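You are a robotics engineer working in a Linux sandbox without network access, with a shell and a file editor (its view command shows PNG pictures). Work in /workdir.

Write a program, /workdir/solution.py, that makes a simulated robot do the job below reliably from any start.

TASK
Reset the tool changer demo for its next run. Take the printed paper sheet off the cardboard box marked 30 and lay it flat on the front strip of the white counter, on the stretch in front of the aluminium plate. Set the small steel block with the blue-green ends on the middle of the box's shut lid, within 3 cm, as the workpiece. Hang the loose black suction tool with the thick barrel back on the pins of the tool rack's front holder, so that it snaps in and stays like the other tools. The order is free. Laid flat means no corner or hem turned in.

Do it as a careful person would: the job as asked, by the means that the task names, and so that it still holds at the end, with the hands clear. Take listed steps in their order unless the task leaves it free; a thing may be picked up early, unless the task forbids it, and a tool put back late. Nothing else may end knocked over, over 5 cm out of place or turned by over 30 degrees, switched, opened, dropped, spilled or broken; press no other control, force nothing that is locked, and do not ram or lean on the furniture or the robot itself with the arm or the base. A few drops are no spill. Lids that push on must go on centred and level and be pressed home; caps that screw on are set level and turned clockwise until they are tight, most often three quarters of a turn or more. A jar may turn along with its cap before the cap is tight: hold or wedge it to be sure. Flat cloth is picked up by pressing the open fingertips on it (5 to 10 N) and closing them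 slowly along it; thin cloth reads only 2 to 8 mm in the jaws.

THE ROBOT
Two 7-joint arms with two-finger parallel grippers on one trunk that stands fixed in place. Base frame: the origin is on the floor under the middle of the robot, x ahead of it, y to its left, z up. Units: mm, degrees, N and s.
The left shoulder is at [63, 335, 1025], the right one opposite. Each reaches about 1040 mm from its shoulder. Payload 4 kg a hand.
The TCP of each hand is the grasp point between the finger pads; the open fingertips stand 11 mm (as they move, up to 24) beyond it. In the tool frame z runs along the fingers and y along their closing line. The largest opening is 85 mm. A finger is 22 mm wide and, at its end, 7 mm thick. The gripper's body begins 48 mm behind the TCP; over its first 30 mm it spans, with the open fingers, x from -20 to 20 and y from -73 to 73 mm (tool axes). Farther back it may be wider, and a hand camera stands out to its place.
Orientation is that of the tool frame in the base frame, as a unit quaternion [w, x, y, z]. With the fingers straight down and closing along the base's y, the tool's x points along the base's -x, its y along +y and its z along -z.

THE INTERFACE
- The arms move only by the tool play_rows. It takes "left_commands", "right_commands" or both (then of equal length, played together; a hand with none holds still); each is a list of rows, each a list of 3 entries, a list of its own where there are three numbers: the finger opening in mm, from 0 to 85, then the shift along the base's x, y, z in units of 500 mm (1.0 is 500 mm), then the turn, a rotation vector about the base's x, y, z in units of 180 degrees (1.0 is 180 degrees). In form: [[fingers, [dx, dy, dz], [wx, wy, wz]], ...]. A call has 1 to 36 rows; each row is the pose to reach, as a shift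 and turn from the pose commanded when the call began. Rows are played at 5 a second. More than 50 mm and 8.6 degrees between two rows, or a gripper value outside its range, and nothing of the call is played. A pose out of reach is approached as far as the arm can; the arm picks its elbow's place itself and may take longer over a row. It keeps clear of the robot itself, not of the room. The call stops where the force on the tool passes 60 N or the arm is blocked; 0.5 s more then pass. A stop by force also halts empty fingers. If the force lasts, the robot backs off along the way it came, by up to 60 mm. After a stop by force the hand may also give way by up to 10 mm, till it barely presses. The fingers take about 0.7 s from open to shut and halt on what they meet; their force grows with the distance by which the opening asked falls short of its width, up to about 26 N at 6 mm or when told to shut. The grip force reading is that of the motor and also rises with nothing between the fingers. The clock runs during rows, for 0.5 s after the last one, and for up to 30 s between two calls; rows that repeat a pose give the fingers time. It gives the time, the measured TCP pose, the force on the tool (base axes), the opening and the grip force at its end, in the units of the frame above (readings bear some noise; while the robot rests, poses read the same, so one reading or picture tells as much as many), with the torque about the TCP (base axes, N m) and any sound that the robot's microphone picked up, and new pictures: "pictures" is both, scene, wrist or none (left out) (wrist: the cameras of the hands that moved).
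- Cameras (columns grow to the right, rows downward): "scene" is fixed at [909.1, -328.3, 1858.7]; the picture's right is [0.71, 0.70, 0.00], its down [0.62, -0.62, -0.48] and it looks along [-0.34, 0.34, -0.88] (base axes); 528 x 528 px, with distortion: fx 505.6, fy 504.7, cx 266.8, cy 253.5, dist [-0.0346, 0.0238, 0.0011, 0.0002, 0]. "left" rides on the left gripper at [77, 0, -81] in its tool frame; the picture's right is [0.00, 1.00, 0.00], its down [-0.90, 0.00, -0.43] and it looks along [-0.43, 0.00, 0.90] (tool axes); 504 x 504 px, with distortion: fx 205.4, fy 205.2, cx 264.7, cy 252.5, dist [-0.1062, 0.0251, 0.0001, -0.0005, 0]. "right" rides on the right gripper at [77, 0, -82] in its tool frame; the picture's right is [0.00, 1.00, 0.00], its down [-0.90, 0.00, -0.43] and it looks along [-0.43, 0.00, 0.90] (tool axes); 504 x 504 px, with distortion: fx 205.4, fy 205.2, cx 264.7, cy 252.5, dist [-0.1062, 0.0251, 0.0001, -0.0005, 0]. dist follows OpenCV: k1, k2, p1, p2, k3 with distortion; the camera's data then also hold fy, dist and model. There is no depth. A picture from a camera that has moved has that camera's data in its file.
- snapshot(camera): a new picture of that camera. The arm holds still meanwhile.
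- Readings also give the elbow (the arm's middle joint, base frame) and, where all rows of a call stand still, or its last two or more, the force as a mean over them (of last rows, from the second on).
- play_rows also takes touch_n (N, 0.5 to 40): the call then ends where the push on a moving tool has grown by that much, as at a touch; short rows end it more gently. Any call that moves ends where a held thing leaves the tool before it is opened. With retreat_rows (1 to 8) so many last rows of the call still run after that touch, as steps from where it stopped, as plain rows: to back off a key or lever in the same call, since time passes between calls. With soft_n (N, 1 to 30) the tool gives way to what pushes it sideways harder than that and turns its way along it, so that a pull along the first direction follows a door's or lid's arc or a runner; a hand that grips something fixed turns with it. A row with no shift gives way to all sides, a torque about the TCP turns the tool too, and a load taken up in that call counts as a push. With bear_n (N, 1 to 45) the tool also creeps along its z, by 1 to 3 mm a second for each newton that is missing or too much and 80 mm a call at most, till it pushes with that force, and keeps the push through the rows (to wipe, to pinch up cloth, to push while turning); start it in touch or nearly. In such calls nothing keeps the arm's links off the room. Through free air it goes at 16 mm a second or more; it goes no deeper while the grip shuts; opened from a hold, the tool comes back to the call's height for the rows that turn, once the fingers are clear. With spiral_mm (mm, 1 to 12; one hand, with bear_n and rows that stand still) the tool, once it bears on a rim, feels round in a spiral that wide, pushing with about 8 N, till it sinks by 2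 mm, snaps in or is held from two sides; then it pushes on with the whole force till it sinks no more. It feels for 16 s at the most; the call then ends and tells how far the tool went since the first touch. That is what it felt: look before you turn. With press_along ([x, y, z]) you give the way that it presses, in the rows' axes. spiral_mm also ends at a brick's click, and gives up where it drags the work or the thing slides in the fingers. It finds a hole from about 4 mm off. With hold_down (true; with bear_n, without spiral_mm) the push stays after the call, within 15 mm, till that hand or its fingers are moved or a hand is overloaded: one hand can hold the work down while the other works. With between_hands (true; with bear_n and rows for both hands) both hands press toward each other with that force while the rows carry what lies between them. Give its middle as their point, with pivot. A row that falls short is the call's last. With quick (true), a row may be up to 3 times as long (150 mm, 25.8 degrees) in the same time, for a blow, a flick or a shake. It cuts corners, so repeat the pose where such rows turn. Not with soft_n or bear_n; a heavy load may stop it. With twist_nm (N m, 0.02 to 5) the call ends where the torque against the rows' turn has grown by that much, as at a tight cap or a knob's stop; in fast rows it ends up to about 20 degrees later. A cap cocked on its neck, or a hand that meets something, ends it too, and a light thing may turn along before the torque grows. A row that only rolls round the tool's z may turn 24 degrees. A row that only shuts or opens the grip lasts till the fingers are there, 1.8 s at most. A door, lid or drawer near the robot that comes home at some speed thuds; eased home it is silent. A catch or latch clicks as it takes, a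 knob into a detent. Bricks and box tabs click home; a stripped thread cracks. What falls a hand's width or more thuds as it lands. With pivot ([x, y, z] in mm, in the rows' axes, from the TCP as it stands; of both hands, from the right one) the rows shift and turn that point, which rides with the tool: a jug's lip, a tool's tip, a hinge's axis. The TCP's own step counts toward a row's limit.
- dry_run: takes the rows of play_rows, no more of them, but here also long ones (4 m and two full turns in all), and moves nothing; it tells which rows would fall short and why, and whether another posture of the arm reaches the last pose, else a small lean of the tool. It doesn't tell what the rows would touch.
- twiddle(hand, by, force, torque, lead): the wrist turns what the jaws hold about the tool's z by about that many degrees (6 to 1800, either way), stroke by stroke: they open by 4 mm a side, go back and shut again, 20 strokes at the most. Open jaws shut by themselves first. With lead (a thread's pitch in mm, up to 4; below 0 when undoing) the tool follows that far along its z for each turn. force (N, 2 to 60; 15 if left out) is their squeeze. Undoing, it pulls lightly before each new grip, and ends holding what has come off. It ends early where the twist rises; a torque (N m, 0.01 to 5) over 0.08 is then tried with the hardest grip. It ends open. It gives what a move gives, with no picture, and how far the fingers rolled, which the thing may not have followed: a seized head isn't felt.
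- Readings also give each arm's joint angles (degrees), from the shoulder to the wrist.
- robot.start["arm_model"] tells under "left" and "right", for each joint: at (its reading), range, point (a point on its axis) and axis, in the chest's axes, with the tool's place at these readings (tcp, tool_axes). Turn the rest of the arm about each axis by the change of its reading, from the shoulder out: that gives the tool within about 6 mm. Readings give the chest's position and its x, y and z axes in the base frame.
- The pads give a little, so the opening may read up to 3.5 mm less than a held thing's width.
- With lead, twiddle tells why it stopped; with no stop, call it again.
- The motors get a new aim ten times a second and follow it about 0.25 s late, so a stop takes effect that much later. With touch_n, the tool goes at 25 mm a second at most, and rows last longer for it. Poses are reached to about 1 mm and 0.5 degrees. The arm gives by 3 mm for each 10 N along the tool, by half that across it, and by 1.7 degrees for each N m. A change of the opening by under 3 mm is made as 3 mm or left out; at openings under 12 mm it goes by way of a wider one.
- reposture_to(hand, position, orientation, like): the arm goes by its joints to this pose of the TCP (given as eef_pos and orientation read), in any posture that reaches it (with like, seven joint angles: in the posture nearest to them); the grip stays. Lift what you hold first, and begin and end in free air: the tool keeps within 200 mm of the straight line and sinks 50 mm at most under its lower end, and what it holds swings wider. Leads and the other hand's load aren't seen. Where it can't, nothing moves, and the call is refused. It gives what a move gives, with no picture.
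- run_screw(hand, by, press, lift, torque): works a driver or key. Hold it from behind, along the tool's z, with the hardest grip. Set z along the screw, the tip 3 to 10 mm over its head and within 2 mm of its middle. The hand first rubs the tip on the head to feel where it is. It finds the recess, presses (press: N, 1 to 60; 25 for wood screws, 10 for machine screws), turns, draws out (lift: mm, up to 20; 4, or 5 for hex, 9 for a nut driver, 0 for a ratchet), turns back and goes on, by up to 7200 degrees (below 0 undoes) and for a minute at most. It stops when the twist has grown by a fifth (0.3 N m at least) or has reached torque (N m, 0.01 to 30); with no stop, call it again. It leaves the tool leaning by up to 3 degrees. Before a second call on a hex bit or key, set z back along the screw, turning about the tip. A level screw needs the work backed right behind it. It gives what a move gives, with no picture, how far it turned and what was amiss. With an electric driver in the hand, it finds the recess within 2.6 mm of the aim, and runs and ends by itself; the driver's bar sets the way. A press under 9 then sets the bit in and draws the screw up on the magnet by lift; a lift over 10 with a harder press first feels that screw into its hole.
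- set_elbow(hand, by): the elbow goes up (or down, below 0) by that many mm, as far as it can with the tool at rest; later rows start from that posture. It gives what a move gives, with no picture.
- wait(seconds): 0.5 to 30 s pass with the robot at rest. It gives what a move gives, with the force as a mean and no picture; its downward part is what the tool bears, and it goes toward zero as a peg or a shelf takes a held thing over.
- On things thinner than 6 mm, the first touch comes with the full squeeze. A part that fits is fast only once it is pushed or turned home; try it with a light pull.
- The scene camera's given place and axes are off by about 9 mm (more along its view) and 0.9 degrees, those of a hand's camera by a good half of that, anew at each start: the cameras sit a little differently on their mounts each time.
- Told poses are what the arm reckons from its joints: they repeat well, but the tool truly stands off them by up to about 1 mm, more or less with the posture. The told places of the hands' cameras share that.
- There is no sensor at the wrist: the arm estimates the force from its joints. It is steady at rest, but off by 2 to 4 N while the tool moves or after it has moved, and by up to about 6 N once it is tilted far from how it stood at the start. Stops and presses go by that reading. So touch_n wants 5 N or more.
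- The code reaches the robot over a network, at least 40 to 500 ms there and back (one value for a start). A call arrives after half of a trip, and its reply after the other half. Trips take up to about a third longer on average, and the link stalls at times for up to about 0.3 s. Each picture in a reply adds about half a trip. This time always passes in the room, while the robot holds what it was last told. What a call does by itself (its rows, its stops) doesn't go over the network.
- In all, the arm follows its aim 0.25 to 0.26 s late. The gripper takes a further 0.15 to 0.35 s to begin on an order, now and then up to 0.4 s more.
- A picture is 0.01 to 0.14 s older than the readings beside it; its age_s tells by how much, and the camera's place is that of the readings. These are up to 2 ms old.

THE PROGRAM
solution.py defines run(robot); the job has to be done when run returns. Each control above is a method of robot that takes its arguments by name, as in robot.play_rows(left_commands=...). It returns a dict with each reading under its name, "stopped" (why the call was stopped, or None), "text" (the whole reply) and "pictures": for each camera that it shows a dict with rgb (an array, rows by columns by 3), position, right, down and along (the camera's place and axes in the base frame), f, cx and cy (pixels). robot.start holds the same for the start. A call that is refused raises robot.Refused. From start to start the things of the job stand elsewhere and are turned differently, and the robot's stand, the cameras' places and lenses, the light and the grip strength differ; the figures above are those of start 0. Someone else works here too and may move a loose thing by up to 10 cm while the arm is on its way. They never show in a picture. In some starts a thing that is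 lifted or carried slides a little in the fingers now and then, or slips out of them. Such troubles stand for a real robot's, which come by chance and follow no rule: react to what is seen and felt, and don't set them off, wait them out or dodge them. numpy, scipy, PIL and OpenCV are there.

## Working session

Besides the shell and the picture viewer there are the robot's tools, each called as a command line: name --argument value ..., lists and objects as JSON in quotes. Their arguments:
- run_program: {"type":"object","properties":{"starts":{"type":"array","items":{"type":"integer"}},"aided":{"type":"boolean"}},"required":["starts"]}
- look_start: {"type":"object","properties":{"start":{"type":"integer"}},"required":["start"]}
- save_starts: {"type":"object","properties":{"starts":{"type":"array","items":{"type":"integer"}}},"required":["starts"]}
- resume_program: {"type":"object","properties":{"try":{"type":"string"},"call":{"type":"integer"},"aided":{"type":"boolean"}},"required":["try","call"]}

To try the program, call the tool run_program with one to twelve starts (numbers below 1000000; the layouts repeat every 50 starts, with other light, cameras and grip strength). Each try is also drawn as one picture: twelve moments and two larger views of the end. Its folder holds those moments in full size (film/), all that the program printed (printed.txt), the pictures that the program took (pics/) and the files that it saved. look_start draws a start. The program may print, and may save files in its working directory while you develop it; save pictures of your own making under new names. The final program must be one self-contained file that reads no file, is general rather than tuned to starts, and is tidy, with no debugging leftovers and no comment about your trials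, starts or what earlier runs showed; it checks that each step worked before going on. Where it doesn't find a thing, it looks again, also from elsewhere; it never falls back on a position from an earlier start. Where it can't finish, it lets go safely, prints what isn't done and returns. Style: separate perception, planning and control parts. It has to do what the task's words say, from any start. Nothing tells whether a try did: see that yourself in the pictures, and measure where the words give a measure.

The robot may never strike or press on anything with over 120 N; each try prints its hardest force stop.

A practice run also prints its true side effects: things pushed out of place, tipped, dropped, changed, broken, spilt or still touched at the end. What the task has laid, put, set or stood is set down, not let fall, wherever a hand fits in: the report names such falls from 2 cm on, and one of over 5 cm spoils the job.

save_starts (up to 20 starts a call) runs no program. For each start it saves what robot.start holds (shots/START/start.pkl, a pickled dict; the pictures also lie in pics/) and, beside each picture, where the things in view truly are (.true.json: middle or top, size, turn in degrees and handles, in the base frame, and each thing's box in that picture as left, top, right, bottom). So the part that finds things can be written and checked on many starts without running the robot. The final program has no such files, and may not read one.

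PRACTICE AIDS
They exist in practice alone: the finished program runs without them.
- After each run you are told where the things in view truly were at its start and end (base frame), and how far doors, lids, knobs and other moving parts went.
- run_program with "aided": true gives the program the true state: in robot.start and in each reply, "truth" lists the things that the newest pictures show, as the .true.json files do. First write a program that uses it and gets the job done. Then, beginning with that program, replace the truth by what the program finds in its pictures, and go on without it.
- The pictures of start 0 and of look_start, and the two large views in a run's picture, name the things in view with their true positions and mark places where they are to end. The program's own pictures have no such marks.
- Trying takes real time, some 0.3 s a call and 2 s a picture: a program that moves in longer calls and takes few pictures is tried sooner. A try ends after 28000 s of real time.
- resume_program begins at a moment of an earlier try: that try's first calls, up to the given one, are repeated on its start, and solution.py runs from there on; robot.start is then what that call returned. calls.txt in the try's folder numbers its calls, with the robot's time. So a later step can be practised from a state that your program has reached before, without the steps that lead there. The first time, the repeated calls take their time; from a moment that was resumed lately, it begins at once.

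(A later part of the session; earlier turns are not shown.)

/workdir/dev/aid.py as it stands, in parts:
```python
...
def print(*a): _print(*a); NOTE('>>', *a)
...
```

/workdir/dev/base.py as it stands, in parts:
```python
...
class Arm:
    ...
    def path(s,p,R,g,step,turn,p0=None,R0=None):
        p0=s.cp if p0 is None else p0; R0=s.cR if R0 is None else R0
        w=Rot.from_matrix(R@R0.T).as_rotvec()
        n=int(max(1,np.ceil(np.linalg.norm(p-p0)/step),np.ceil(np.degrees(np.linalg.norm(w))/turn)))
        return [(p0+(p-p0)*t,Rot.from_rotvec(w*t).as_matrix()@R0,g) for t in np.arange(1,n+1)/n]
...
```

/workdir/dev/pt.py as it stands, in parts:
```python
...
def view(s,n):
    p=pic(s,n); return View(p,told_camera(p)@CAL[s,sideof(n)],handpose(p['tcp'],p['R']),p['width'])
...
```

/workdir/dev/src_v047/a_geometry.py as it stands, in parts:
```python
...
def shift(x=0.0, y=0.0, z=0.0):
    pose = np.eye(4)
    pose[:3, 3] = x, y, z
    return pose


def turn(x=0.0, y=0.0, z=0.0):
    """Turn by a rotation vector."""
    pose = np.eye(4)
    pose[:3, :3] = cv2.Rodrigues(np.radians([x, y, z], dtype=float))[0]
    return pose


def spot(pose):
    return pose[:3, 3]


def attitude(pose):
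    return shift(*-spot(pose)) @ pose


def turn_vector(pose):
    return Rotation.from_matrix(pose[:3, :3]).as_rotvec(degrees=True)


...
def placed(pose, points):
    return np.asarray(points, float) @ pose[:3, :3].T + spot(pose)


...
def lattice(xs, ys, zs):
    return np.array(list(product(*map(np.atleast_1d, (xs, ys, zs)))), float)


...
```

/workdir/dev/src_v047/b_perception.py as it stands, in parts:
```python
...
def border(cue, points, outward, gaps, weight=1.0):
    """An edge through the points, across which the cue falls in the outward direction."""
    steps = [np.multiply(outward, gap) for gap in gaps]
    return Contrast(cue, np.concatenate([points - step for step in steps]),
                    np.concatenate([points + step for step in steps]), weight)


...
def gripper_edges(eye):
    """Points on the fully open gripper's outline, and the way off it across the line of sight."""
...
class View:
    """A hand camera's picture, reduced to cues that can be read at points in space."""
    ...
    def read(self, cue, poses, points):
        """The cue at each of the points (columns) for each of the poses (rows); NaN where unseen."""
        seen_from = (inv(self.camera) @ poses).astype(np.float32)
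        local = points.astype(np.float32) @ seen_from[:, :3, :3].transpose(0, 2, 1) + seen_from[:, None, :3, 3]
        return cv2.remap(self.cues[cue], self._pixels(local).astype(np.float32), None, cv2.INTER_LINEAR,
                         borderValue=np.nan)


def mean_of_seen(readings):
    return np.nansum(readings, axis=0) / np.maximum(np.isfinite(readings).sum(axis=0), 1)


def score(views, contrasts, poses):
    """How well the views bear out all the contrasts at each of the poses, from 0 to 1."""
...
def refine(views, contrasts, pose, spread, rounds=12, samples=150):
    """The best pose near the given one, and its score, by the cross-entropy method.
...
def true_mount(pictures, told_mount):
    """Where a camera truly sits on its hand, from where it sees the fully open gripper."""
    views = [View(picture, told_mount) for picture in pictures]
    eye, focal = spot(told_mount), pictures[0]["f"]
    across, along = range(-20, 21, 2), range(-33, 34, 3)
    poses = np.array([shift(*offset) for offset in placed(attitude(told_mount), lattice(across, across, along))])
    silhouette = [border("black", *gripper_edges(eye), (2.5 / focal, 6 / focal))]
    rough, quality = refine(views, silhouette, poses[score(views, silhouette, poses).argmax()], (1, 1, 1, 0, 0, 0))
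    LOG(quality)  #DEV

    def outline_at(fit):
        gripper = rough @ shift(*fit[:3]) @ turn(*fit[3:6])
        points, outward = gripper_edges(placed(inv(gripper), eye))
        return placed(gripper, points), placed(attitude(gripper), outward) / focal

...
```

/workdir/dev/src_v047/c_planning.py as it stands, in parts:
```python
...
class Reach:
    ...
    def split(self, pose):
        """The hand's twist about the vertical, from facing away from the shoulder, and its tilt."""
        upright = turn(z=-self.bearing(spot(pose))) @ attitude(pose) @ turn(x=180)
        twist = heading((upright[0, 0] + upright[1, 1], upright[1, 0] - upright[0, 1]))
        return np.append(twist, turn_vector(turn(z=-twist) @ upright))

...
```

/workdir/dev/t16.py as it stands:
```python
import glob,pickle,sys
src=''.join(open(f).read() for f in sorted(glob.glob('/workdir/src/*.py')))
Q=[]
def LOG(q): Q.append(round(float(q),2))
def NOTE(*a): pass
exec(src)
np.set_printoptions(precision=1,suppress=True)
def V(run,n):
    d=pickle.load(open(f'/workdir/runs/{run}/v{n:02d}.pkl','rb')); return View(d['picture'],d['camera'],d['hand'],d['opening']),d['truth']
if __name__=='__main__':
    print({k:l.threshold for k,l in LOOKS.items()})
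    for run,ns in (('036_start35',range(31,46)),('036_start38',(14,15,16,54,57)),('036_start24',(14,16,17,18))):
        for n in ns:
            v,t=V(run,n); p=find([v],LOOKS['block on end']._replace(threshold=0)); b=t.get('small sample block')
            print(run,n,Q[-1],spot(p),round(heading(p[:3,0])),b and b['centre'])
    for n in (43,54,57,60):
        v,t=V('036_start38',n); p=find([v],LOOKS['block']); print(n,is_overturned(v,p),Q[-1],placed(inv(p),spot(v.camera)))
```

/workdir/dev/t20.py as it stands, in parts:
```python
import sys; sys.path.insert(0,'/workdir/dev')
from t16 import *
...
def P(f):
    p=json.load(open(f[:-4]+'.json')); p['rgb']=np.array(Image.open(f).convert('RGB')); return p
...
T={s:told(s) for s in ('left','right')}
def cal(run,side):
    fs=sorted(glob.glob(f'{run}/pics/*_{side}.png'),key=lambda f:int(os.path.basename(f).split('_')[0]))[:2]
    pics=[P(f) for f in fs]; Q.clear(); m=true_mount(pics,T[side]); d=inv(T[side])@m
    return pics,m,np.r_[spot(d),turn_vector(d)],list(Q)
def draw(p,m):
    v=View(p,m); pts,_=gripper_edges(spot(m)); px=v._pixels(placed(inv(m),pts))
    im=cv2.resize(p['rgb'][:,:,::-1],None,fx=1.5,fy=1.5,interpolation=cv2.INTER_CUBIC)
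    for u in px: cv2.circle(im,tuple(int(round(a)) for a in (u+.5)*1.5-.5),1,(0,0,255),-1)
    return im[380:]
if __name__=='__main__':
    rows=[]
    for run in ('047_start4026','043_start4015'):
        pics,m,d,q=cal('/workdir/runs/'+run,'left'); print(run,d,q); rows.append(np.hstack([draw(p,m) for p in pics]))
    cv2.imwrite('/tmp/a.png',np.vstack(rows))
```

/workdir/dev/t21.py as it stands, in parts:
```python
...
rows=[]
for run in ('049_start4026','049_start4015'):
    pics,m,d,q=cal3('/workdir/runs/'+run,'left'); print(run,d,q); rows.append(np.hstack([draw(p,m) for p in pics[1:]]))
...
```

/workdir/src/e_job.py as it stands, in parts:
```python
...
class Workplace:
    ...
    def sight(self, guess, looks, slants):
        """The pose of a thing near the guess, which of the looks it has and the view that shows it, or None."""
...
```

View /tmp/a.png

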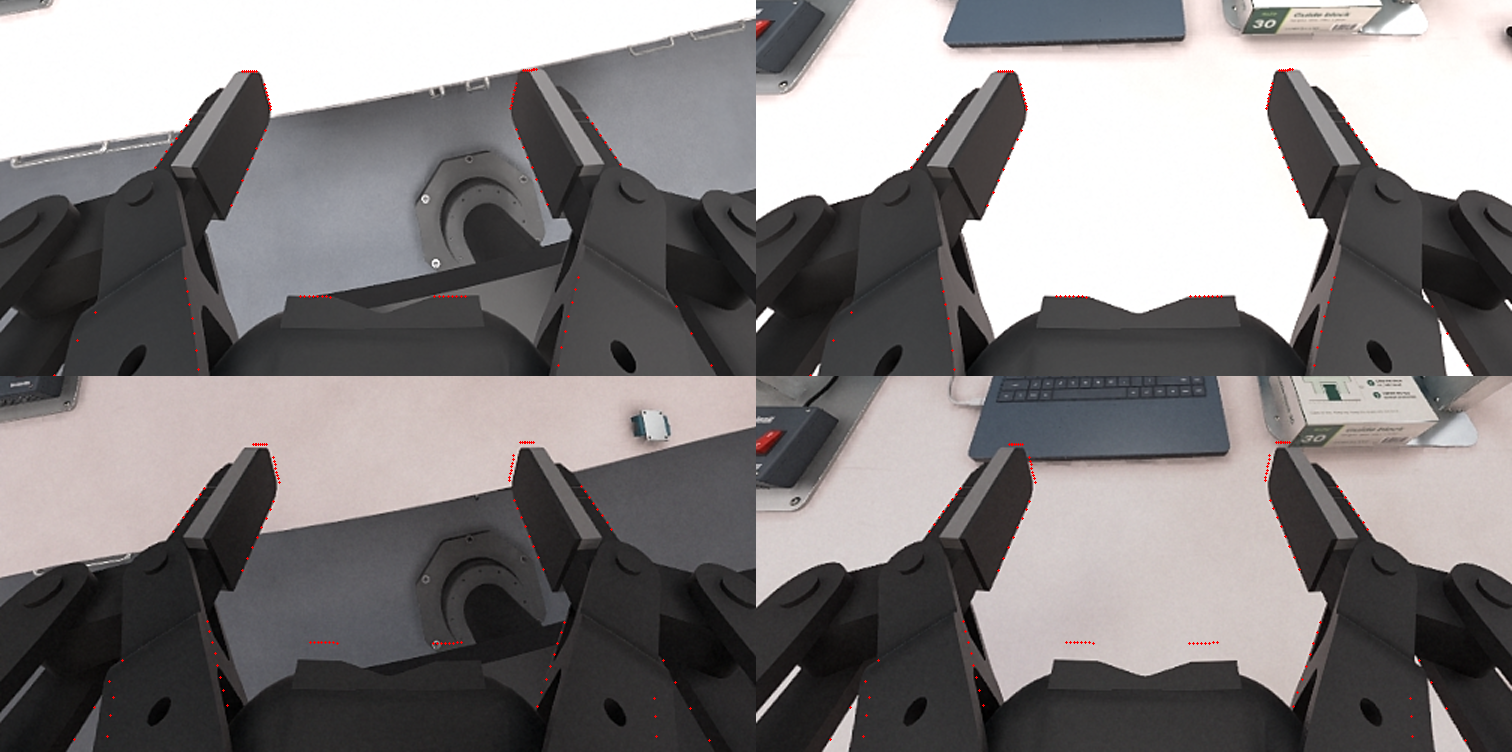

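```bash
cd /workdir; grep -n "def gripper_edges" -B3 -A32 src/b_perception.py; grep -n "def score" -A40 src/b_perception.py; grep -n "def border" -A14 src/b_perception.py; grep -n "^class View" -A75 src/b_perception.py; grep -n "def calibrate" -A14 src/d_control.py
```

```text
156-    ]
157-
158-
159:def gripper_edges(eye):
160-    """Points on the fully open gripper's outline, and the way off it across the line of sight."""
161-    edges = np.array([
162-        [10.2, -47.6, 8.6, 10.2, -43.0, 8.5], [3.1, -42.6, 10.5, -8.3, -42.6, 10.3],
163-        [-10.7, -42.6, 3.1, -10.7, -42.6, -22.9], [17.0, -29.5, -49.4, 17.0, -21.0, -59.3],
164-        [17.1, -28.1, -69.4, 17.1, -37.3, -58.6], [12.1, -71.5, -60.9, 12.1, -73.4, -45.9],
165-        [10.45, -13.2, -48.85, 10.45, -8.3, -48.85], [7.1, -56.1, -24.6, 7.1, -56.0, -9.4],
166-        [-11.8, -61.6, -44.6, -11.8, -58.5, -68.3],
167-    ]).reshape(-1, 2, 3)
168-    edges = np.concatenate([edges, edges[:, ::-1] * (1, -1, 1)])
169-    points = np.concatenate([np.linspace(first, last, 8) for first, last in edges])
170-    outward = np.cross(np.repeat(edges[:, 1] - edges[:, 0], 8, axis=0), points - eye)
171-    return points, outward * (norm(points - eye, axis=1) / norm(outward, axis=1))[:, None]
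172-
173-
174-LOOKS = {"sheet": sheet_look(), "sheet on lid": sheet_look()._replace(height=LID_HEIGHT), "box": box_look(),
175-         "block": block_look(), "block on lid": block_on_lid_look(), "block on end": block_on_end_look(),
176-         "tool": tool_look(), "rack": rack_look()}
177-
178-
179-class View:
180-    """A hand camera's picture, reduced to cues that can be read at points in space."""
181-
182-    def __init__(self, picture, camera, hand=None, opening=FULLY_OPEN):
183-        self.picture = picture
184-        self.camera = camera
185-        rgb = cv2.GaussianBlur(picture["rgb"].astype(np.float32), (0, 0), 0.6)
186-        bright = rgb.sum(axis=2)
187-        red, green, blue = np.moveaxis(rgb / np.median(rgb[bright >= np.percentile(bright, 80)], axis=0), 2, 0)
188-        grey = (red + green + blue) / 3
189-        paper = cv2.morphologyEx(grey, cv2.MORPH_CLOSE, np.ones((41, 41)))
190-        self.cues = {
191-            "light": 2.5 * grey,
242:def score(views, contrasts, poses):
243-    """How well the views bear out all the contrasts at each of the poses, from 0 to 1."""
244-    poses = np.reshape(poses, (-1, 4, 4))
245-    total = 0
246-    for cue, more, less, weight in contrasts:
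247-        readings = np.array([view.read(cue, poses, np.concatenate([more, less])) for view in views])
248-        found = mean_of_seen(np.tanh(np.subtract(*np.split(readings, 2, axis=2)))).mean(axis=1)
249-        total += weight * np.log((found + np.hypot(found, 0.1)) / 2)
250-    return np.exp(total / sum(c.weight for c in contrasts))
251-
252-
253-def refine(views, contrasts, pose, spread, rounds=12, samples=150):
254-    """The best pose near the given one, and its score, by the cross-entropy method.
255-
256-    spread is the doubt in the pose's own x, y, z and about these axes; zero keeps one fixed.
257-    """
258-    random = np.random.default_rng(0)
259-    mean, root = np.zeros(6), np.diag(np.array(spread, float))
260-    for _ in range(rounds):
261-        steps = mean + random.standard_normal((samples, len(root))) @ root
262-        changes = np.tile(np.eye(4), (samples, 1, 1))
263-        changes[:, :3, :3] = Rotation.from_rotvec(steps[:, 3:], degrees=True).as_matrix()
264-        changes[:, :3, 3] = steps[:, :3]
265-        best = steps[np.argsort(-score(views, contrasts, pose @ changes))[:samples // 10]]
266-        root, mean = (best - mean) / np.sqrt(len(best)), best.mean(axis=0)
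267-    pose = pose @ shift(*mean[:3]) @ turn(*mean[3:])
268-    return pose, score(views, contrasts, pose)[0]
269-
270-
271-def ranked(fits):
272-    return sorted(fits, key=lambda fit: -fit[1])
273-
274-
275-def best_of(fits):
276-    return ranked(fits)[0]
277-
278-
279-def is_on_stripe(views, pose):
280-    """Whether a long blue-green stripe runs through that place; such print can pass for the block's ends."""
281-    half = [border("teal", lattice((x - 10, x, x + 10), 21, 0), (0, 1, 0), (4, 7)) for x in (-45, -15, 15, 45)]
282-    poses = [pose @ turn(z=angle) @ shift(x, y)
20:def border(cue, points, outward, gaps, weight=1.0):
21-    """An edge through the points, across which the cue falls in the outward direction."""
22-    steps = [np.multiply(outward, gap) for gap in gaps]
23-    return Contrast(cue, np.concatenate([points - step for step in steps]),
24-                    np.concatenate([points + step for step in steps]), weight)
25-
26-
27-def both_ways(*offsets):
28-    return [np.multiply(offset, sign) for offset in offsets for sign in (1, -1)]
29-
30-
31-def outline(cue, xs, ys, z, gaps, weight=1.0, count=4):
32-    """The four edges of a level rectangle."""
33-    along_x, along_y = (np.linspace(*span, count + 2)[1:-1] for span in (xs, ys))
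34-    points = np.concatenate([lattice(x, along_y, z) for x in xs] + [lattice(along_x, y, z) for y in ys])
179:class View:
180-    """A hand camera's picture, reduced to cues that can be read at points in space."""
181-
182-    def __init__(self, picture, camera, hand=None, opening=FULLY_OPEN):
183-        self.picture = picture
184-        self.camera = camera
185-        rgb = cv2.GaussianBlur(picture["rgb"].astype(np.float32), (0, 0), 0.6)
186-        bright = rgb.sum(axis=2)
187-        red, green, blue = np.moveaxis(rgb / np.median(rgb[bright >= np.percentile(bright, 80)], axis=0), 2, 0)
188-        grey = (red + green + blue) / 3
189-        paper = cv2.morphologyEx(grey, cv2.MORPH_CLOSE, np.ones((41, 41)))
190-        self.cues = {
191-            "light": 2.5 * grey,
192-            "glint": 2 * np.log(grey + 0.1),
193-            "dark": -3 * np.log(grey + 0.3),
194-            "ink": 0.7 * np.log((paper - grey) / (paper + 0.3) + 0.02),
195-            "black": -np.log(np.minimum(grey, 1) + 0.1),
196-            "bare": 1.5 * np.clip(5 * (grey - 0.55), 0, 1) * np.clip(3 - 20 * np.abs(red - blue), 0, 1),
197-            "teal": 6 * np.maximum(np.minimum(green, blue) - red, 0) / (grey + 0.2),
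198-            "green": 10 * (green - 0.6 * red - 0.4 * blue) / (grey + 0.2),
199-            "pine": 10 * np.maximum(green - np.maximum(red, blue), 0) / (grey + 0.2),
200-            "blue": 6 * (blue - green) / (grey + 0.2),
201-            "red": 3 * np.maximum(red - np.maximum(green, blue), 0) / (grey + 0.2),
202-            "gold": 4 * (red - blue) / (grey + 0.2),
203-        }
204-        if hand is not None:
205-            hidden = self._behind_gripper(inv(hand) @ camera, opening)
206-            for cue in self.cues.values():
207-                cue[hidden] = np.nan
208-
209-    def _behind_gripper(self, mount, opening):
210-        rows, columns = self.picture["rgb"].shape[:2]
211-        reach, side = finger_reach(opening), opening / 2
212-        half = [(0, 0, -35), (-11, side - 4, -28), (-11, side - 2, reach), (13, side - 2, reach),
213-                (13, side + 14, reach), (16, side + 30, reach - 36), (16, side + 38, -70)]
214-        corners = self._pixels(placed(inv(mount), np.concatenate([np.multiply(half, (1, -1, 1))[::-1], half])))
215-        below = [(columns, corners[-1, 1]), (columns, rows), (0, rows), (0, corners[0, 1])]
216-        polygon = np.concatenate([corners, below]).astype(np.int32)
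217-        return cv2.fillPoly(np.zeros((rows, columns), np.uint8), [polygon], 1) > 0
218-
219-    def _pixels(self, points):
220-        """Pixels of points that are given in the camera's frame."""
221-        lens = self.picture
222-        k1, k2, p1, p2, k3 = map(float, lens["dist"])
223-        depth = np.maximum(points[..., 2], 1)
224-        x, y = np.clip(points[..., 0] / depth, -3, 3), np.clip(points[..., 1] / depth, -3, 3)
225-        r = x * x + y * y
226-        scale = 1 + r * (k1 + r * (k2 + r * k3)) + 2 * (p1 * y + p2 * x)
227-        return np.stack([lens["f"] * (x * scale + p2 * r) + lens["cx"] - 0.5,
228-                         lens["fy"] * (y * scale + p1 * r) + lens["cy"] - 0.5], axis=-1)
229-
230-    def read(self, cue, poses, points):
231-        """The cue at each of the points (columns) for each of the poses (rows); NaN where unseen."""
232-        seen_from = (inv(self.camera) @ poses).astype(np.float32)
233-        local = points.astype(np.float32) @ seen_from[:, :3, :3].transpose(0, 2, 1) + seen_from[:, None, :3, 3]
234-        return cv2.remap(self.cues[cue], self._pixels(local).astype(np.float32), None, cv2.INTER_LINEAR,
235-                         borderValue=np.nan)
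236-
237-
238-def mean_of_seen(readings):
239-    return np.nansum(readings, axis=0) / np.maximum(np.isfinite(readings).sum(axis=0), 1)
240-
241-
242-def score(views, contrasts, poses):
243-    """How well the views bear out all the contrasts at each of the poses, from 0 to 1."""
244-    poses = np.reshape(poses, (-1, 4, 4))
245-    total = 0
246-    for cue, more, less, weight in contrasts:
247-        readings = np.array([view.read(cue, poses, np.concatenate([more, less])) for view in views])
248-        found = mean_of_seen(np.tanh(np.subtract(*np.split(readings, 2, axis=2)))).mean(axis=1)
249-        total += weight * np.log((found + np.hypot(found, 0.1)) / 2)
250-    return np.exp(total / sum(c.weight for c in contrasts))
251-
252-
253-def refine(views, contrasts, pose, spread, rounds=12, samples=150):
254-    """The best pose near the given one, and its score, by the cross-entropy method.
145:    def calibrate(self, shots):
146-        """Find the camera's mount from pictures, each with its hand pose, taken with fully open fingers."""
147-        self.told_mounts += [inv(hand) @ told_camera(picture) for picture, hand in shots]
148-        self.mount = true_mount([picture for picture, _ in shots], np.mean(self.told_mounts, axis=0))
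149-
150-    def view_of(self, picture, masked=True):
151-        hand = told_camera(picture) @ inv(np.mean(self.told_mounts, axis=0))
152-        return View(picture, hand @ self.mount, hand if masked else None, self.width)
153-
154-    def picture(self):
155-        return self._call("snapshot", camera=self.side)["pictures"][self.side]
156-
157-    def look(self, masked=True):
158-        picture = self.picture()
159-        self.told_mounts.append(inv(self.pose) @ told_camera(picture))
```

```bash
cd /workdir; cat > dev/t22.py <<'E'
import sys; sys.path.insert(0,'/workdir/dev')
from t20 import *
def pics_of(run,side,n=3):
    fs=sorted(glob.glob(f'{run}/pics/*_{side}.png'),key=lambda f:int(os.path.basename(f).split('_')[0]))[:n]
    return [P(f) for f in fs]
def mount2(pictures, told_mount, mode):
    lightest=dict(pictures[0],rgb=np.max([p['rgb'] for p in pictures],axis=0))
    views = [View(picture, told_mount) for picture in pictures]
    rv=[View(lightest,told_mount)] if 'max' in mode else views
    eye, focal = spot(told_mount), pictures[0]["f"]
    across, along = range(-20, 21, 2), range(-33, 34, 3)
    poses = np.array([shift(*offset) for offset in placed(attitude(told_mount), lattice(across, across, along))])
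    pts,out=gripper_edges(eye)
    if 'sep' in mode:
        idx=np.tile(np.repeat(np.arange(9),8),2)
        silhouette=[border("black",pts[np.isin(idx,g)],out[np.isin(idx,g)],(2.5/focal,6/focal)) for g in ((0,),(1,2),(6,),(7,),(3,4,5,8))]
    else:
        silhouette = [border("black", pts,out, (2.5 / focal, 6 / focal))]
    rough, quality = refine(rv, silhouette, poses[score(rv, silhouette, poses).argmax()], (1, 1, 1, 0, 0, 0))
    def outline_at(fit):
        gripper = rough @ shift(*fit[:3]) @ turn(*fit[3:6])
        points, outward = gripper_edges(placed(inv(gripper), eye))
        return placed(gripper, points), placed(attitude(gripper), outward) / focal
    def misfit(fit, edges, weights):
        points, outward = outline_at(fit)
        across = np.sum((edges - points) * outward, axis=1) / np.sum(outward * outward, axis=1)
        return np.append(weights * (across - fit[6]), 0.5 * fit[3:])
    fit = np.zeros(7)
    for reach in (4, 2.5, 2):
        points, outward = outline_at(fit)
        scans = points[:, None] + np.arange(-reach, reach, 0.1)[:, None] * outward[:, None]
        light = mean_of_seen([view.read("light", np.eye(4)[None], np.concatenate(scans)) for view in views])
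        slopes = gaussian_filter1d(light.reshape(len(points), -1), 4, order=1, mode="nearest")
        edges = scans[np.arange(len(points)), slopes.argmax(axis=1)]
        weights = np.clip(40 * slopes.max(axis=1) - 0.3, 0, 1)
        fit = least_squares(misfit, fit, loss="cauchy", f_scale=0.25, args=(edges, weights)).x
    r=misfit(fit,edges,np.ones(len(weights)))[:len(weights)]
    inl=np.sum((np.abs(r)<0.5)&(weights>0.3))
    m=inv(rough @ shift(*fit[:3]) @ turn(*fit[3:6])) @ told_mount
    d=inv(told_mount)@m
    return m,np.r_[spot(d),turn_vector(d)],round(float(quality),2),int(inl)
if __name__=='__main__':
    rows=[]
    for run in ('049_start4026','049_start4015','049_start4013','049_start2029'):
      for side in ('left','right'):
        for n in (2,3):
          pics=pics_of('/workdir/runs/'+run,side,n)
          for mode in ('','max','sep','max sep'):
            m,d,q,inl=mount2(pics,T[side],mode); print(run,side,n,mode.ljust(8),d,q,inl)
        if run.endswith('4015') and side=='left': rows.append(np.hstack([draw(p,m) for p in pics[1:]]))
    cv2.imwrite('/tmp/a.png',np.vstack(rows))
E
python3 dev/t22.py
```

```text
049_start4026 left 2          [ 2.6 -1.5 13.3  0.2  0.1  0.3] 0.37 85
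049_start4026 left 2 max      [ 4.8  3.9 10.4  3.5 -0.9  0.5] 0.42 62
049_start4026 left 2 sep      [ 2.6 -1.5 13.3  0.2  0.1  0.3] 0.4 84
049_start4026 left 2 max sep  [ 4.8  3.9 10.4  3.5 -0.9  0.5] 0.47 62
049_start4026 left 3          [ 2.6 -1.5 13.3  0.2  0.1  0.3] 0.4 93
049_start4026 left 3 max      [ 2.6 -1.5 13.3  0.2  0.1  0.3] 0.46 92
049_start4026 left 3 sep      [ 2.7 -1.5 13.3  0.2  0.1  0.3] 0.44 93
049_start4026 left 3 max sep  [ 2.7 -1.5 13.3  0.2  0.1  0.3] 0.51 93
049_start4026 right 2          [ 0.7 -0.9 -3.3  0.4 -0.3 -0.3] 0.57 124
049_start4026 right 2 max      [ 0.7 -0.9 -3.3  0.4 -0.3 -0.3] 0.69 124
049_start4026 right 2 sep      [ 0.7 -0.9 -3.3  0.4 -0.3 -0.3] 0.61 124
049_start4026 right 2 max sep  [ 0.7 -0.9 -3.3  0.4 -0.3 -0.3] 0.72 124
049_start4026 right 3          [ 0.8 -0.9 -3.2  0.4 -0.3 -0.3] 0.62 138
049_start4026 right 3 max      [ 0.8 -0.9 -3.2  0.3 -0.3 -0.3] 0.73 138
049_start4026 right 3 sep      [ 0.8 -0.9 -3.2  0.4 -0.3 -0.3] 0.65 138
049_start4026 right 3 max sep  [ 0.8 -0.9 -3.2  0.3 -0.3 -0.3] 0.73 138
049_start4015 left 2          [ 4.1  4.4  7.3  4.1 -1.2  0.3] 0.41 69
049_start4015 left 2 max      [ 4.1  4.3  7.2  4.1 -1.2  0.3] 0.45 71
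049_start4015 left 2 sep      [ 4.1  4.3  7.3  4.1 -1.2  0.3] 0.45 70
049_start4015 left 2 max sep  [ 4.1  4.4  7.3  4.1 -1.2  0.3] 0.51 70
049_start4015 left 3          [ 3.2  0.7  7.8  1.5 -0.6  0.6] 0.41 60
049_start4015 left 3 max      [ 1.7 -1.4 10.4  0.7 -0.2  0. ] 0.48 98
049_start4015 left 3 sep      [ 3.2  0.6  7.8  1.4 -0.6  0.5] 0.46 59
049_start4015 left 3 max sep  [ 1.7 -1.4 10.4  0.8 -0.2  0. ] 0.52 98
049_start4015 right 2          [-0.2 -3.4  7.4  0.2 -0.3 -0.1] 0.45 105
049_start4015 right 2 max      [-0.2 -3.4  7.4  0.2 -0.3 -0.1] 0.49 105
049_start4015 right 2 sep      [-0.2 -3.4  7.4  0.2 -0.3 -0.1] 0.5 105
049_start4015 right 2 max sep  [-0.2 -3.4  7.4  0.1 -0.3 -0.1] 0.54 105
049_start4015 right 3          [-0.2 -3.4  7.4  0.1 -0.3 -0.1] 0.47 107
049_start4015 right 3 max      [-0.2 -3.4  7.4  0.1 -0.3 -0.1] 0.51 107
049_start4015 right 3 sep      [-0.2 -3.4  7.4  0.1 -0.4 -0.1] 0.52 107
049_start4015 right 3 max sep  [-0.2 -3.4  7.4  0.1 -0.3 -0.1] 0.57 107
049_start4013 left 2          [-3.  -1.  -6.2  0.5  0.1 -0.6] 0.53 117
049_start4013 left 2 max      [-3.  -1.  -6.2  0.5  0.1 -0.6] 0.58 117
049_start4013 left 2 sep      [-3.  -1.  -6.2  0.5  0.1 -0.6] 0.54 117
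049_start4013 left 2 max sep  [-3.  -1.  -6.2  0.5  0.1 -0.6] 0.57 117
049_start4013 left 3          [-3.  -1.  -6.2  0.5  0.1 -0.6] 0.59 139
049_start4013 left 3 max      [-3.  -1.  -6.2  0.5  0.1 -0.6] 0.76 139
049_start4013 left 3 sep      [-3.  -1.  -6.2  0.5  0.1 -0.6] 0.59 139
049_start4013 left 3 max sep  [-3.  -1.  -6.2  0.5  0.1 -0.6] 0.74 139
049_start4013 right 2          [-2.4 -1.   6.6  0.9 -0.6  0.8] 0.39 61
049_start4013 right 2 max      [-2.4 -1.   6.6  0.9 -0.6  0.8] 0.44 61
049_start4013 right 2 sep      [-2.4 -1.   6.6  0.9 -0.6  0.8] 0.43 61
049_start4013 right 2 max sep  [-2.4 -1.   6.6  0.9 -0.6  0.8] 0.5 61
049_start4013 right 3          [-3.4  0.1  6.4  1.7  0.1  1. ] 0.4 68
049_start4013 right 3 max      [-3.9 -4.  10.3 -0.4 -0.2  0.1] 0.46 94
049_start4013 right 3 sep      [-3.9 -4.  10.3 -0.4 -0.2  0.1] 0.43 94
049_start4013 right 3 max sep  [-3.9 -4.  10.3 -0.4 -0.2  0.1] 0.5 94
049_start2029 left 2          [ 1.9 -1.2  9.3  0.   0.6  0.2] 0.4 85
049_start2029 left 2 max      [ 4.   5.1  6.2  3.6 -0.3  0.5] 0.43 76
049_start2029 left 2 sep      [ 1.9 -1.2  9.3  0.   0.6  0.2] 0.45 86
049_start2029 left 2 max sep  [ 4.   5.1  6.2  3.6 -0.3  0.5] 0.49 78
049_start2029 left 3          [ 1.9 -1.2  9.4  0.   0.6  0.2] 0.41 105
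049_start2029 left 3 max      [ 1.9 -1.2  9.4  0.   0.6  0.2] 0.5 105
049_start2029 left 3 sep      [ 1.9 -1.1  9.4  0.   0.6  0.2] 0.46 105
049_start2029 left 3 max sep  [ 1.9 -1.2  9.4  0.   0.6  0.2] 0.56 105
049_start2029 right 2          [-5.  -2.2  2.9 -0.5  0.2 -0.2] 0.5 116
049_start2029 right 2 max      [-5.1 -2.2  2.8 -0.5  0.3 -0.2] 0.57 116
049_start2029 right 2 sep      [-5.1 -2.2  2.8 -0.5  0.3 -0.2] 0.56 116
049_start2029 right 2 max sep  [-5.1 -2.2  2.8 -0.5  0.3 -0.2] 0.64 116
049_start2029 right 3          [-5.  -2.2  2.8 -0.5  0.2 -0.2] 0.53 121
049_start2029 right 3 max      [-5.  -2.2  2.8 -0.5  0.2 -0.2] 0.63 121
049_start2029 right 3 sep      [-5.  -2.2  2.8 -0.5  0.2 -0.2] 0.59 121
049_start2029 right 3 max sep  [-5.  -2.2  2.8 -0.5  0.2 -0.2] 0.68 121
```

View /tmp/a.png

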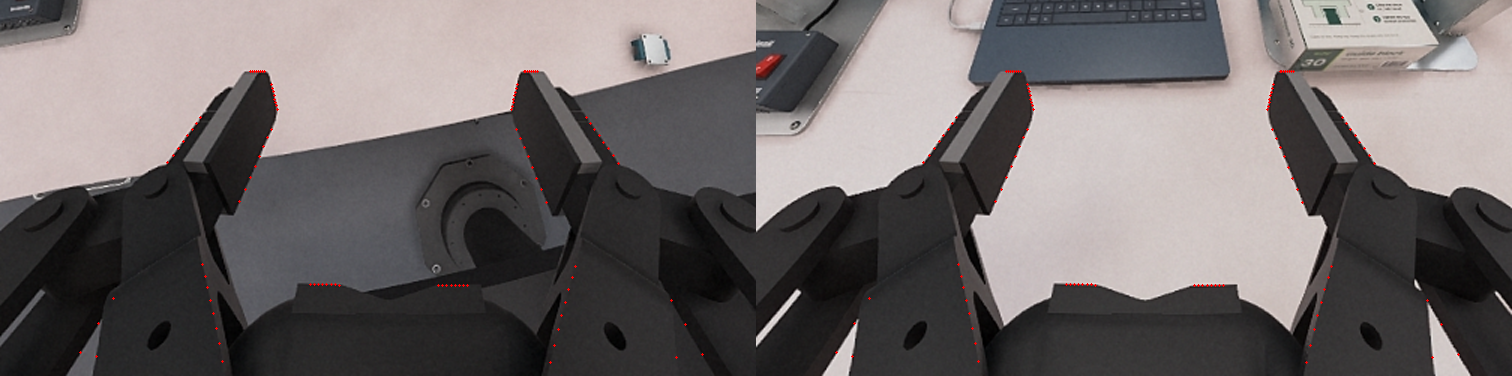

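```bash
cd /workdir; python3 - <<'E'
s=open('dev/t22.py').read()
s=s.replace("""    else:
        silhouette = [border("black", pts,out""","""    elif 'nolink' in mode:
        idx=np.tile(np.repeat(np.arange(9),8),2)
        gs=((0,),(1,2),(6,),(7,)) if 'grp' in mode else ((0,1,2,6,7),)
        silhouette=[border("black",pts[np.isin(idx,g)],out[np.isin(idx,g)],(2.5/focal,6/focal)) for g in gs]
    else:
        silhouette = [border("black", pts,out""")
open('dev/t22.py','w').write(s)
E
cat > dev/t23.py <<'E'
import sys; sys.path.insert(0,'/workdir/dev')
import os; os.environ['OMP_NUM_THREADS']='1'; os.environ['OPENBLAS_NUM_THREADS']='1'
from t22 import *
from multiprocessing import Pool
cv2.setNumThreads(1)
MODES=('','max nolink','max nolink grp','nolink grp','nolink')
def job(a):
    run,side,n=a
    pics=pics_of(run,side,n)
    if len(pics)<n: return None
    return a,[mount2(pics,T[side],m)[1:] for m in MODES]
seen={}
for r in sorted(glob.glob('/workdir/runs/0[34]*_start*')):
    if not r.split('/')[-1].startswith('049') and os.path.exists(r+'/pics/000_left.png'): seen[r.split('start')[-1]]=r
jobs=[(r,s,2) for r in seen.values() for s in ('left','right')]+[(r,s,3) for r in glob.glob('/workdir/runs/049*') for s in ('left','right')]
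print(len(jobs),os.cpu_count())
with Pool(min(8,os.cpu_count())) as p: res=[r for r in p.map(job,jobs) if r]
pickle.dump(res,open('/tmp/cal.pkl','wb'))
bad=np.zeros(len(MODES),int)
for a,r in res:
    best=max(r,key=lambda x:x[2])
    off=[np.abs(x[0]-best[0]).max()>0.6 for x in r]
    bad+=off
    if any(off) or best[2]<80 or np.abs(best[0][3:]).max()>1.6: print(a[0][-14:],a[1:],best[0],[x[2] for x in r],np.array(off,int))
print(len(res),bad)
E
time python3 dev/t23.py
```

```text
158 2
/033_start1015 ('left', 2) [ 4.1 -0.4  8.3  0.9 -0.4  0.1] [72, 76, 72, 81, 79] [1 1 1 0 0]
ns/038_start12 ('right', 2) [-1.9 -5.5  9.7  0.4 -0.4 -0.4] [68, 68, 67, 68, 68] [0 0 0 0 0]
/042_start3012 ('right', 2) [ 4.4 -0.  16.1 -0.1  0.3 -0.5] [72, 72, 72, 72, 72] [0 0 0 0 0]
/043_start4005 ('left', 2) [ 2.1  1.9 16.4  0.7  0.7  0.2] [74, 73, 74, 74, 74] [0 0 0 0 0]
/046_start4013 ('right', 2) [-4.  -4.  10.2 -0.4 -0.2  0.1] [60, 86, 61, 86, 86] [1 0 1 0 0]
/043_start4015 ('left', 2) [ 1.7 -1.3 10.4  0.8 -0.2  0. ] [67, 86, 86, 86, 86] [1 0 0 0 0]
/049_start4013 ('right', 3) [-3.9 -4.  10.3 -0.4 -0.2  0.1] [68, 94, 94, 94, 94] [1 0 0 0 0]
/049_start4015 ('left', 3) [ 1.7 -1.4 10.4  0.7 -0.2  0. ] [60, 98, 98, 98, 98] [1 0 0 0 0]
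158 [5 1 2 0 0]
real	7m57.163s
user	12m58.239s
sys	1m50.583s
```

```bash
cd /workdir; cp dev/src_v047/e_job.py src/e_job.py; python3 - <<'E'
p='src/b_perception.py'; s=open(p).read()
a=s.index('def gripper_edges(eye):'); b=s.index('    edges = np.concatenate([edges, edges[:, ::-1]')
s=s[:a]+'''def gripper_edges(eye, with_links=True):
    """Points on the fully open gripper's outline, and the way off it across the line of sight."""
    fingers_and_palm = [
        [10.2, -47.6, 8.6, 10.2, -43.0, 8.5], [3.1, -42.6, 10.5, -8.3, -42.6, 10.3],
        [-10.7, -42.6, 3.1, -10.7, -42.6, -22.9], [7.1, -56.1, -24.6, 7.1, -56.0, -9.4],
        [10.45, -13.2, -48.85, 10.45, -8.3, -48.85],
    ]
    links = [
        [17.0, -29.5, -49.4, 17.0, -21.0, -59.3], [17.1, -28.1, -69.4, 17.1, -37.3, -58.6],
        [12.1, -71.5, -60.9, 12.1, -73.4, -45.9], [-11.8, -61.6, -44.6, -11.8, -58.5, -68.3],
    ]
    edges = np.reshape(fingers_and_palm + (links if with_links else []), (-1, 2, 3))
'''+s[b:]
old='''    silhouette = [border("black", *gripper_edges(eye), (2.5 / focal, 6 / focal))]'''
assert old in s
s=s.replace(old,'''    silhouette = [border("black", *gripper_edges(eye, with_links=False), (2.5 / focal, 6 / focal))]''')
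open(p,'w').write(s)
E
dev/build.sh; diff solution.py dev/solution_v047.py; cat > /tmp/t.py <<'E'
import sys; sys.path.insert(0,'/workdir/dev')
from t20 import *
for run,side in (('033_start1015','left'),('046_start4013','right'),('043_start4015','left'),('047_start4026','left'),('047_start4026','right')):
    print(run,side,cal('/workdir/runs/'+run,side)[2:])
E
python3 /tmp/t.py
```

```text
1481 solution.py
unused [] ['run']
270c270
< def gripper_edges(eye, with_links=True):
---
> def gripper_edges(eye):
272c272
<     fingers_and_palm = [
---
>     edges = np.array([
274,281c274,278
<         [-10.7, -42.6, 3.1, -10.7, -42.6, -22.9], [7.1, -56.1, -24.6, 7.1, -56.0, -9.4],
<         [10.45, -13.2, -48.85, 10.45, -8.3, -48.85],
<     ]
<     links = [
<         [17.0, -29.5, -49.4, 17.0, -21.0, -59.3], [17.1, -28.1, -69.4, 17.1, -37.3, -58.6],
<         [12.1, -71.5, -60.9, 12.1, -73.4, -45.9], [-11.8, -61.6, -44.6, -11.8, -58.5, -68.3],
<     ]
<     edges = np.reshape(fingers_and_palm + (links if with_links else []), (-1, 2, 3))
---
>         [-10.7, -42.6, 3.1, -10.7, -42.6, -22.9], [17.0, -29.5, -49.4, 17.0, -21.0, -59.3],
>         [17.1, -28.1, -69.4, 17.1, -37.3, -58.6], [12.1, -71.5, -60.9, 12.1, -73.4, -45.9],
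>         [10.45, -13.2, -48.85, 10.45, -8.3, -48.85], [7.1, -56.1, -24.6, 7.1, -56.0, -9.4],
>         [-11.8, -61.6, -44.6, -11.8, -58.5, -68.3],
>     ]).reshape(-1, 2, 3)
506c503
<     silhouette = [border("black", *gripper_edges(eye, with_links=False), (2.5 / focal, 6 / focal))]
---
>     silhouette = [border("black", *gripper_edges(eye), (2.5 / focal, 6 / focal))]
033_start1015 left (array([ 3.6, -0.1,  8.2,  1.1, -0.3, -0.1]), [0.65, -0.3])
046_start4013 right (array([-4. , -4. , 10.2, -0.4, -0.2,  0.1]), [0.62, 0.05])
043_start4015 left (array([ 1.7, -1.3, 10.4,  0.8, -0.2,  0. ]), [0.66, 0.05])
047_start4026 left (array([ 2.7, -1.5, 13.3,  0.2,  0.1,  0.4]), [0.63, 0.07])
047_start4026 right (array([ 0.7, -0.9, -3.3,  0.4, -0.3, -0.3]), [0.67, -0.15])
```

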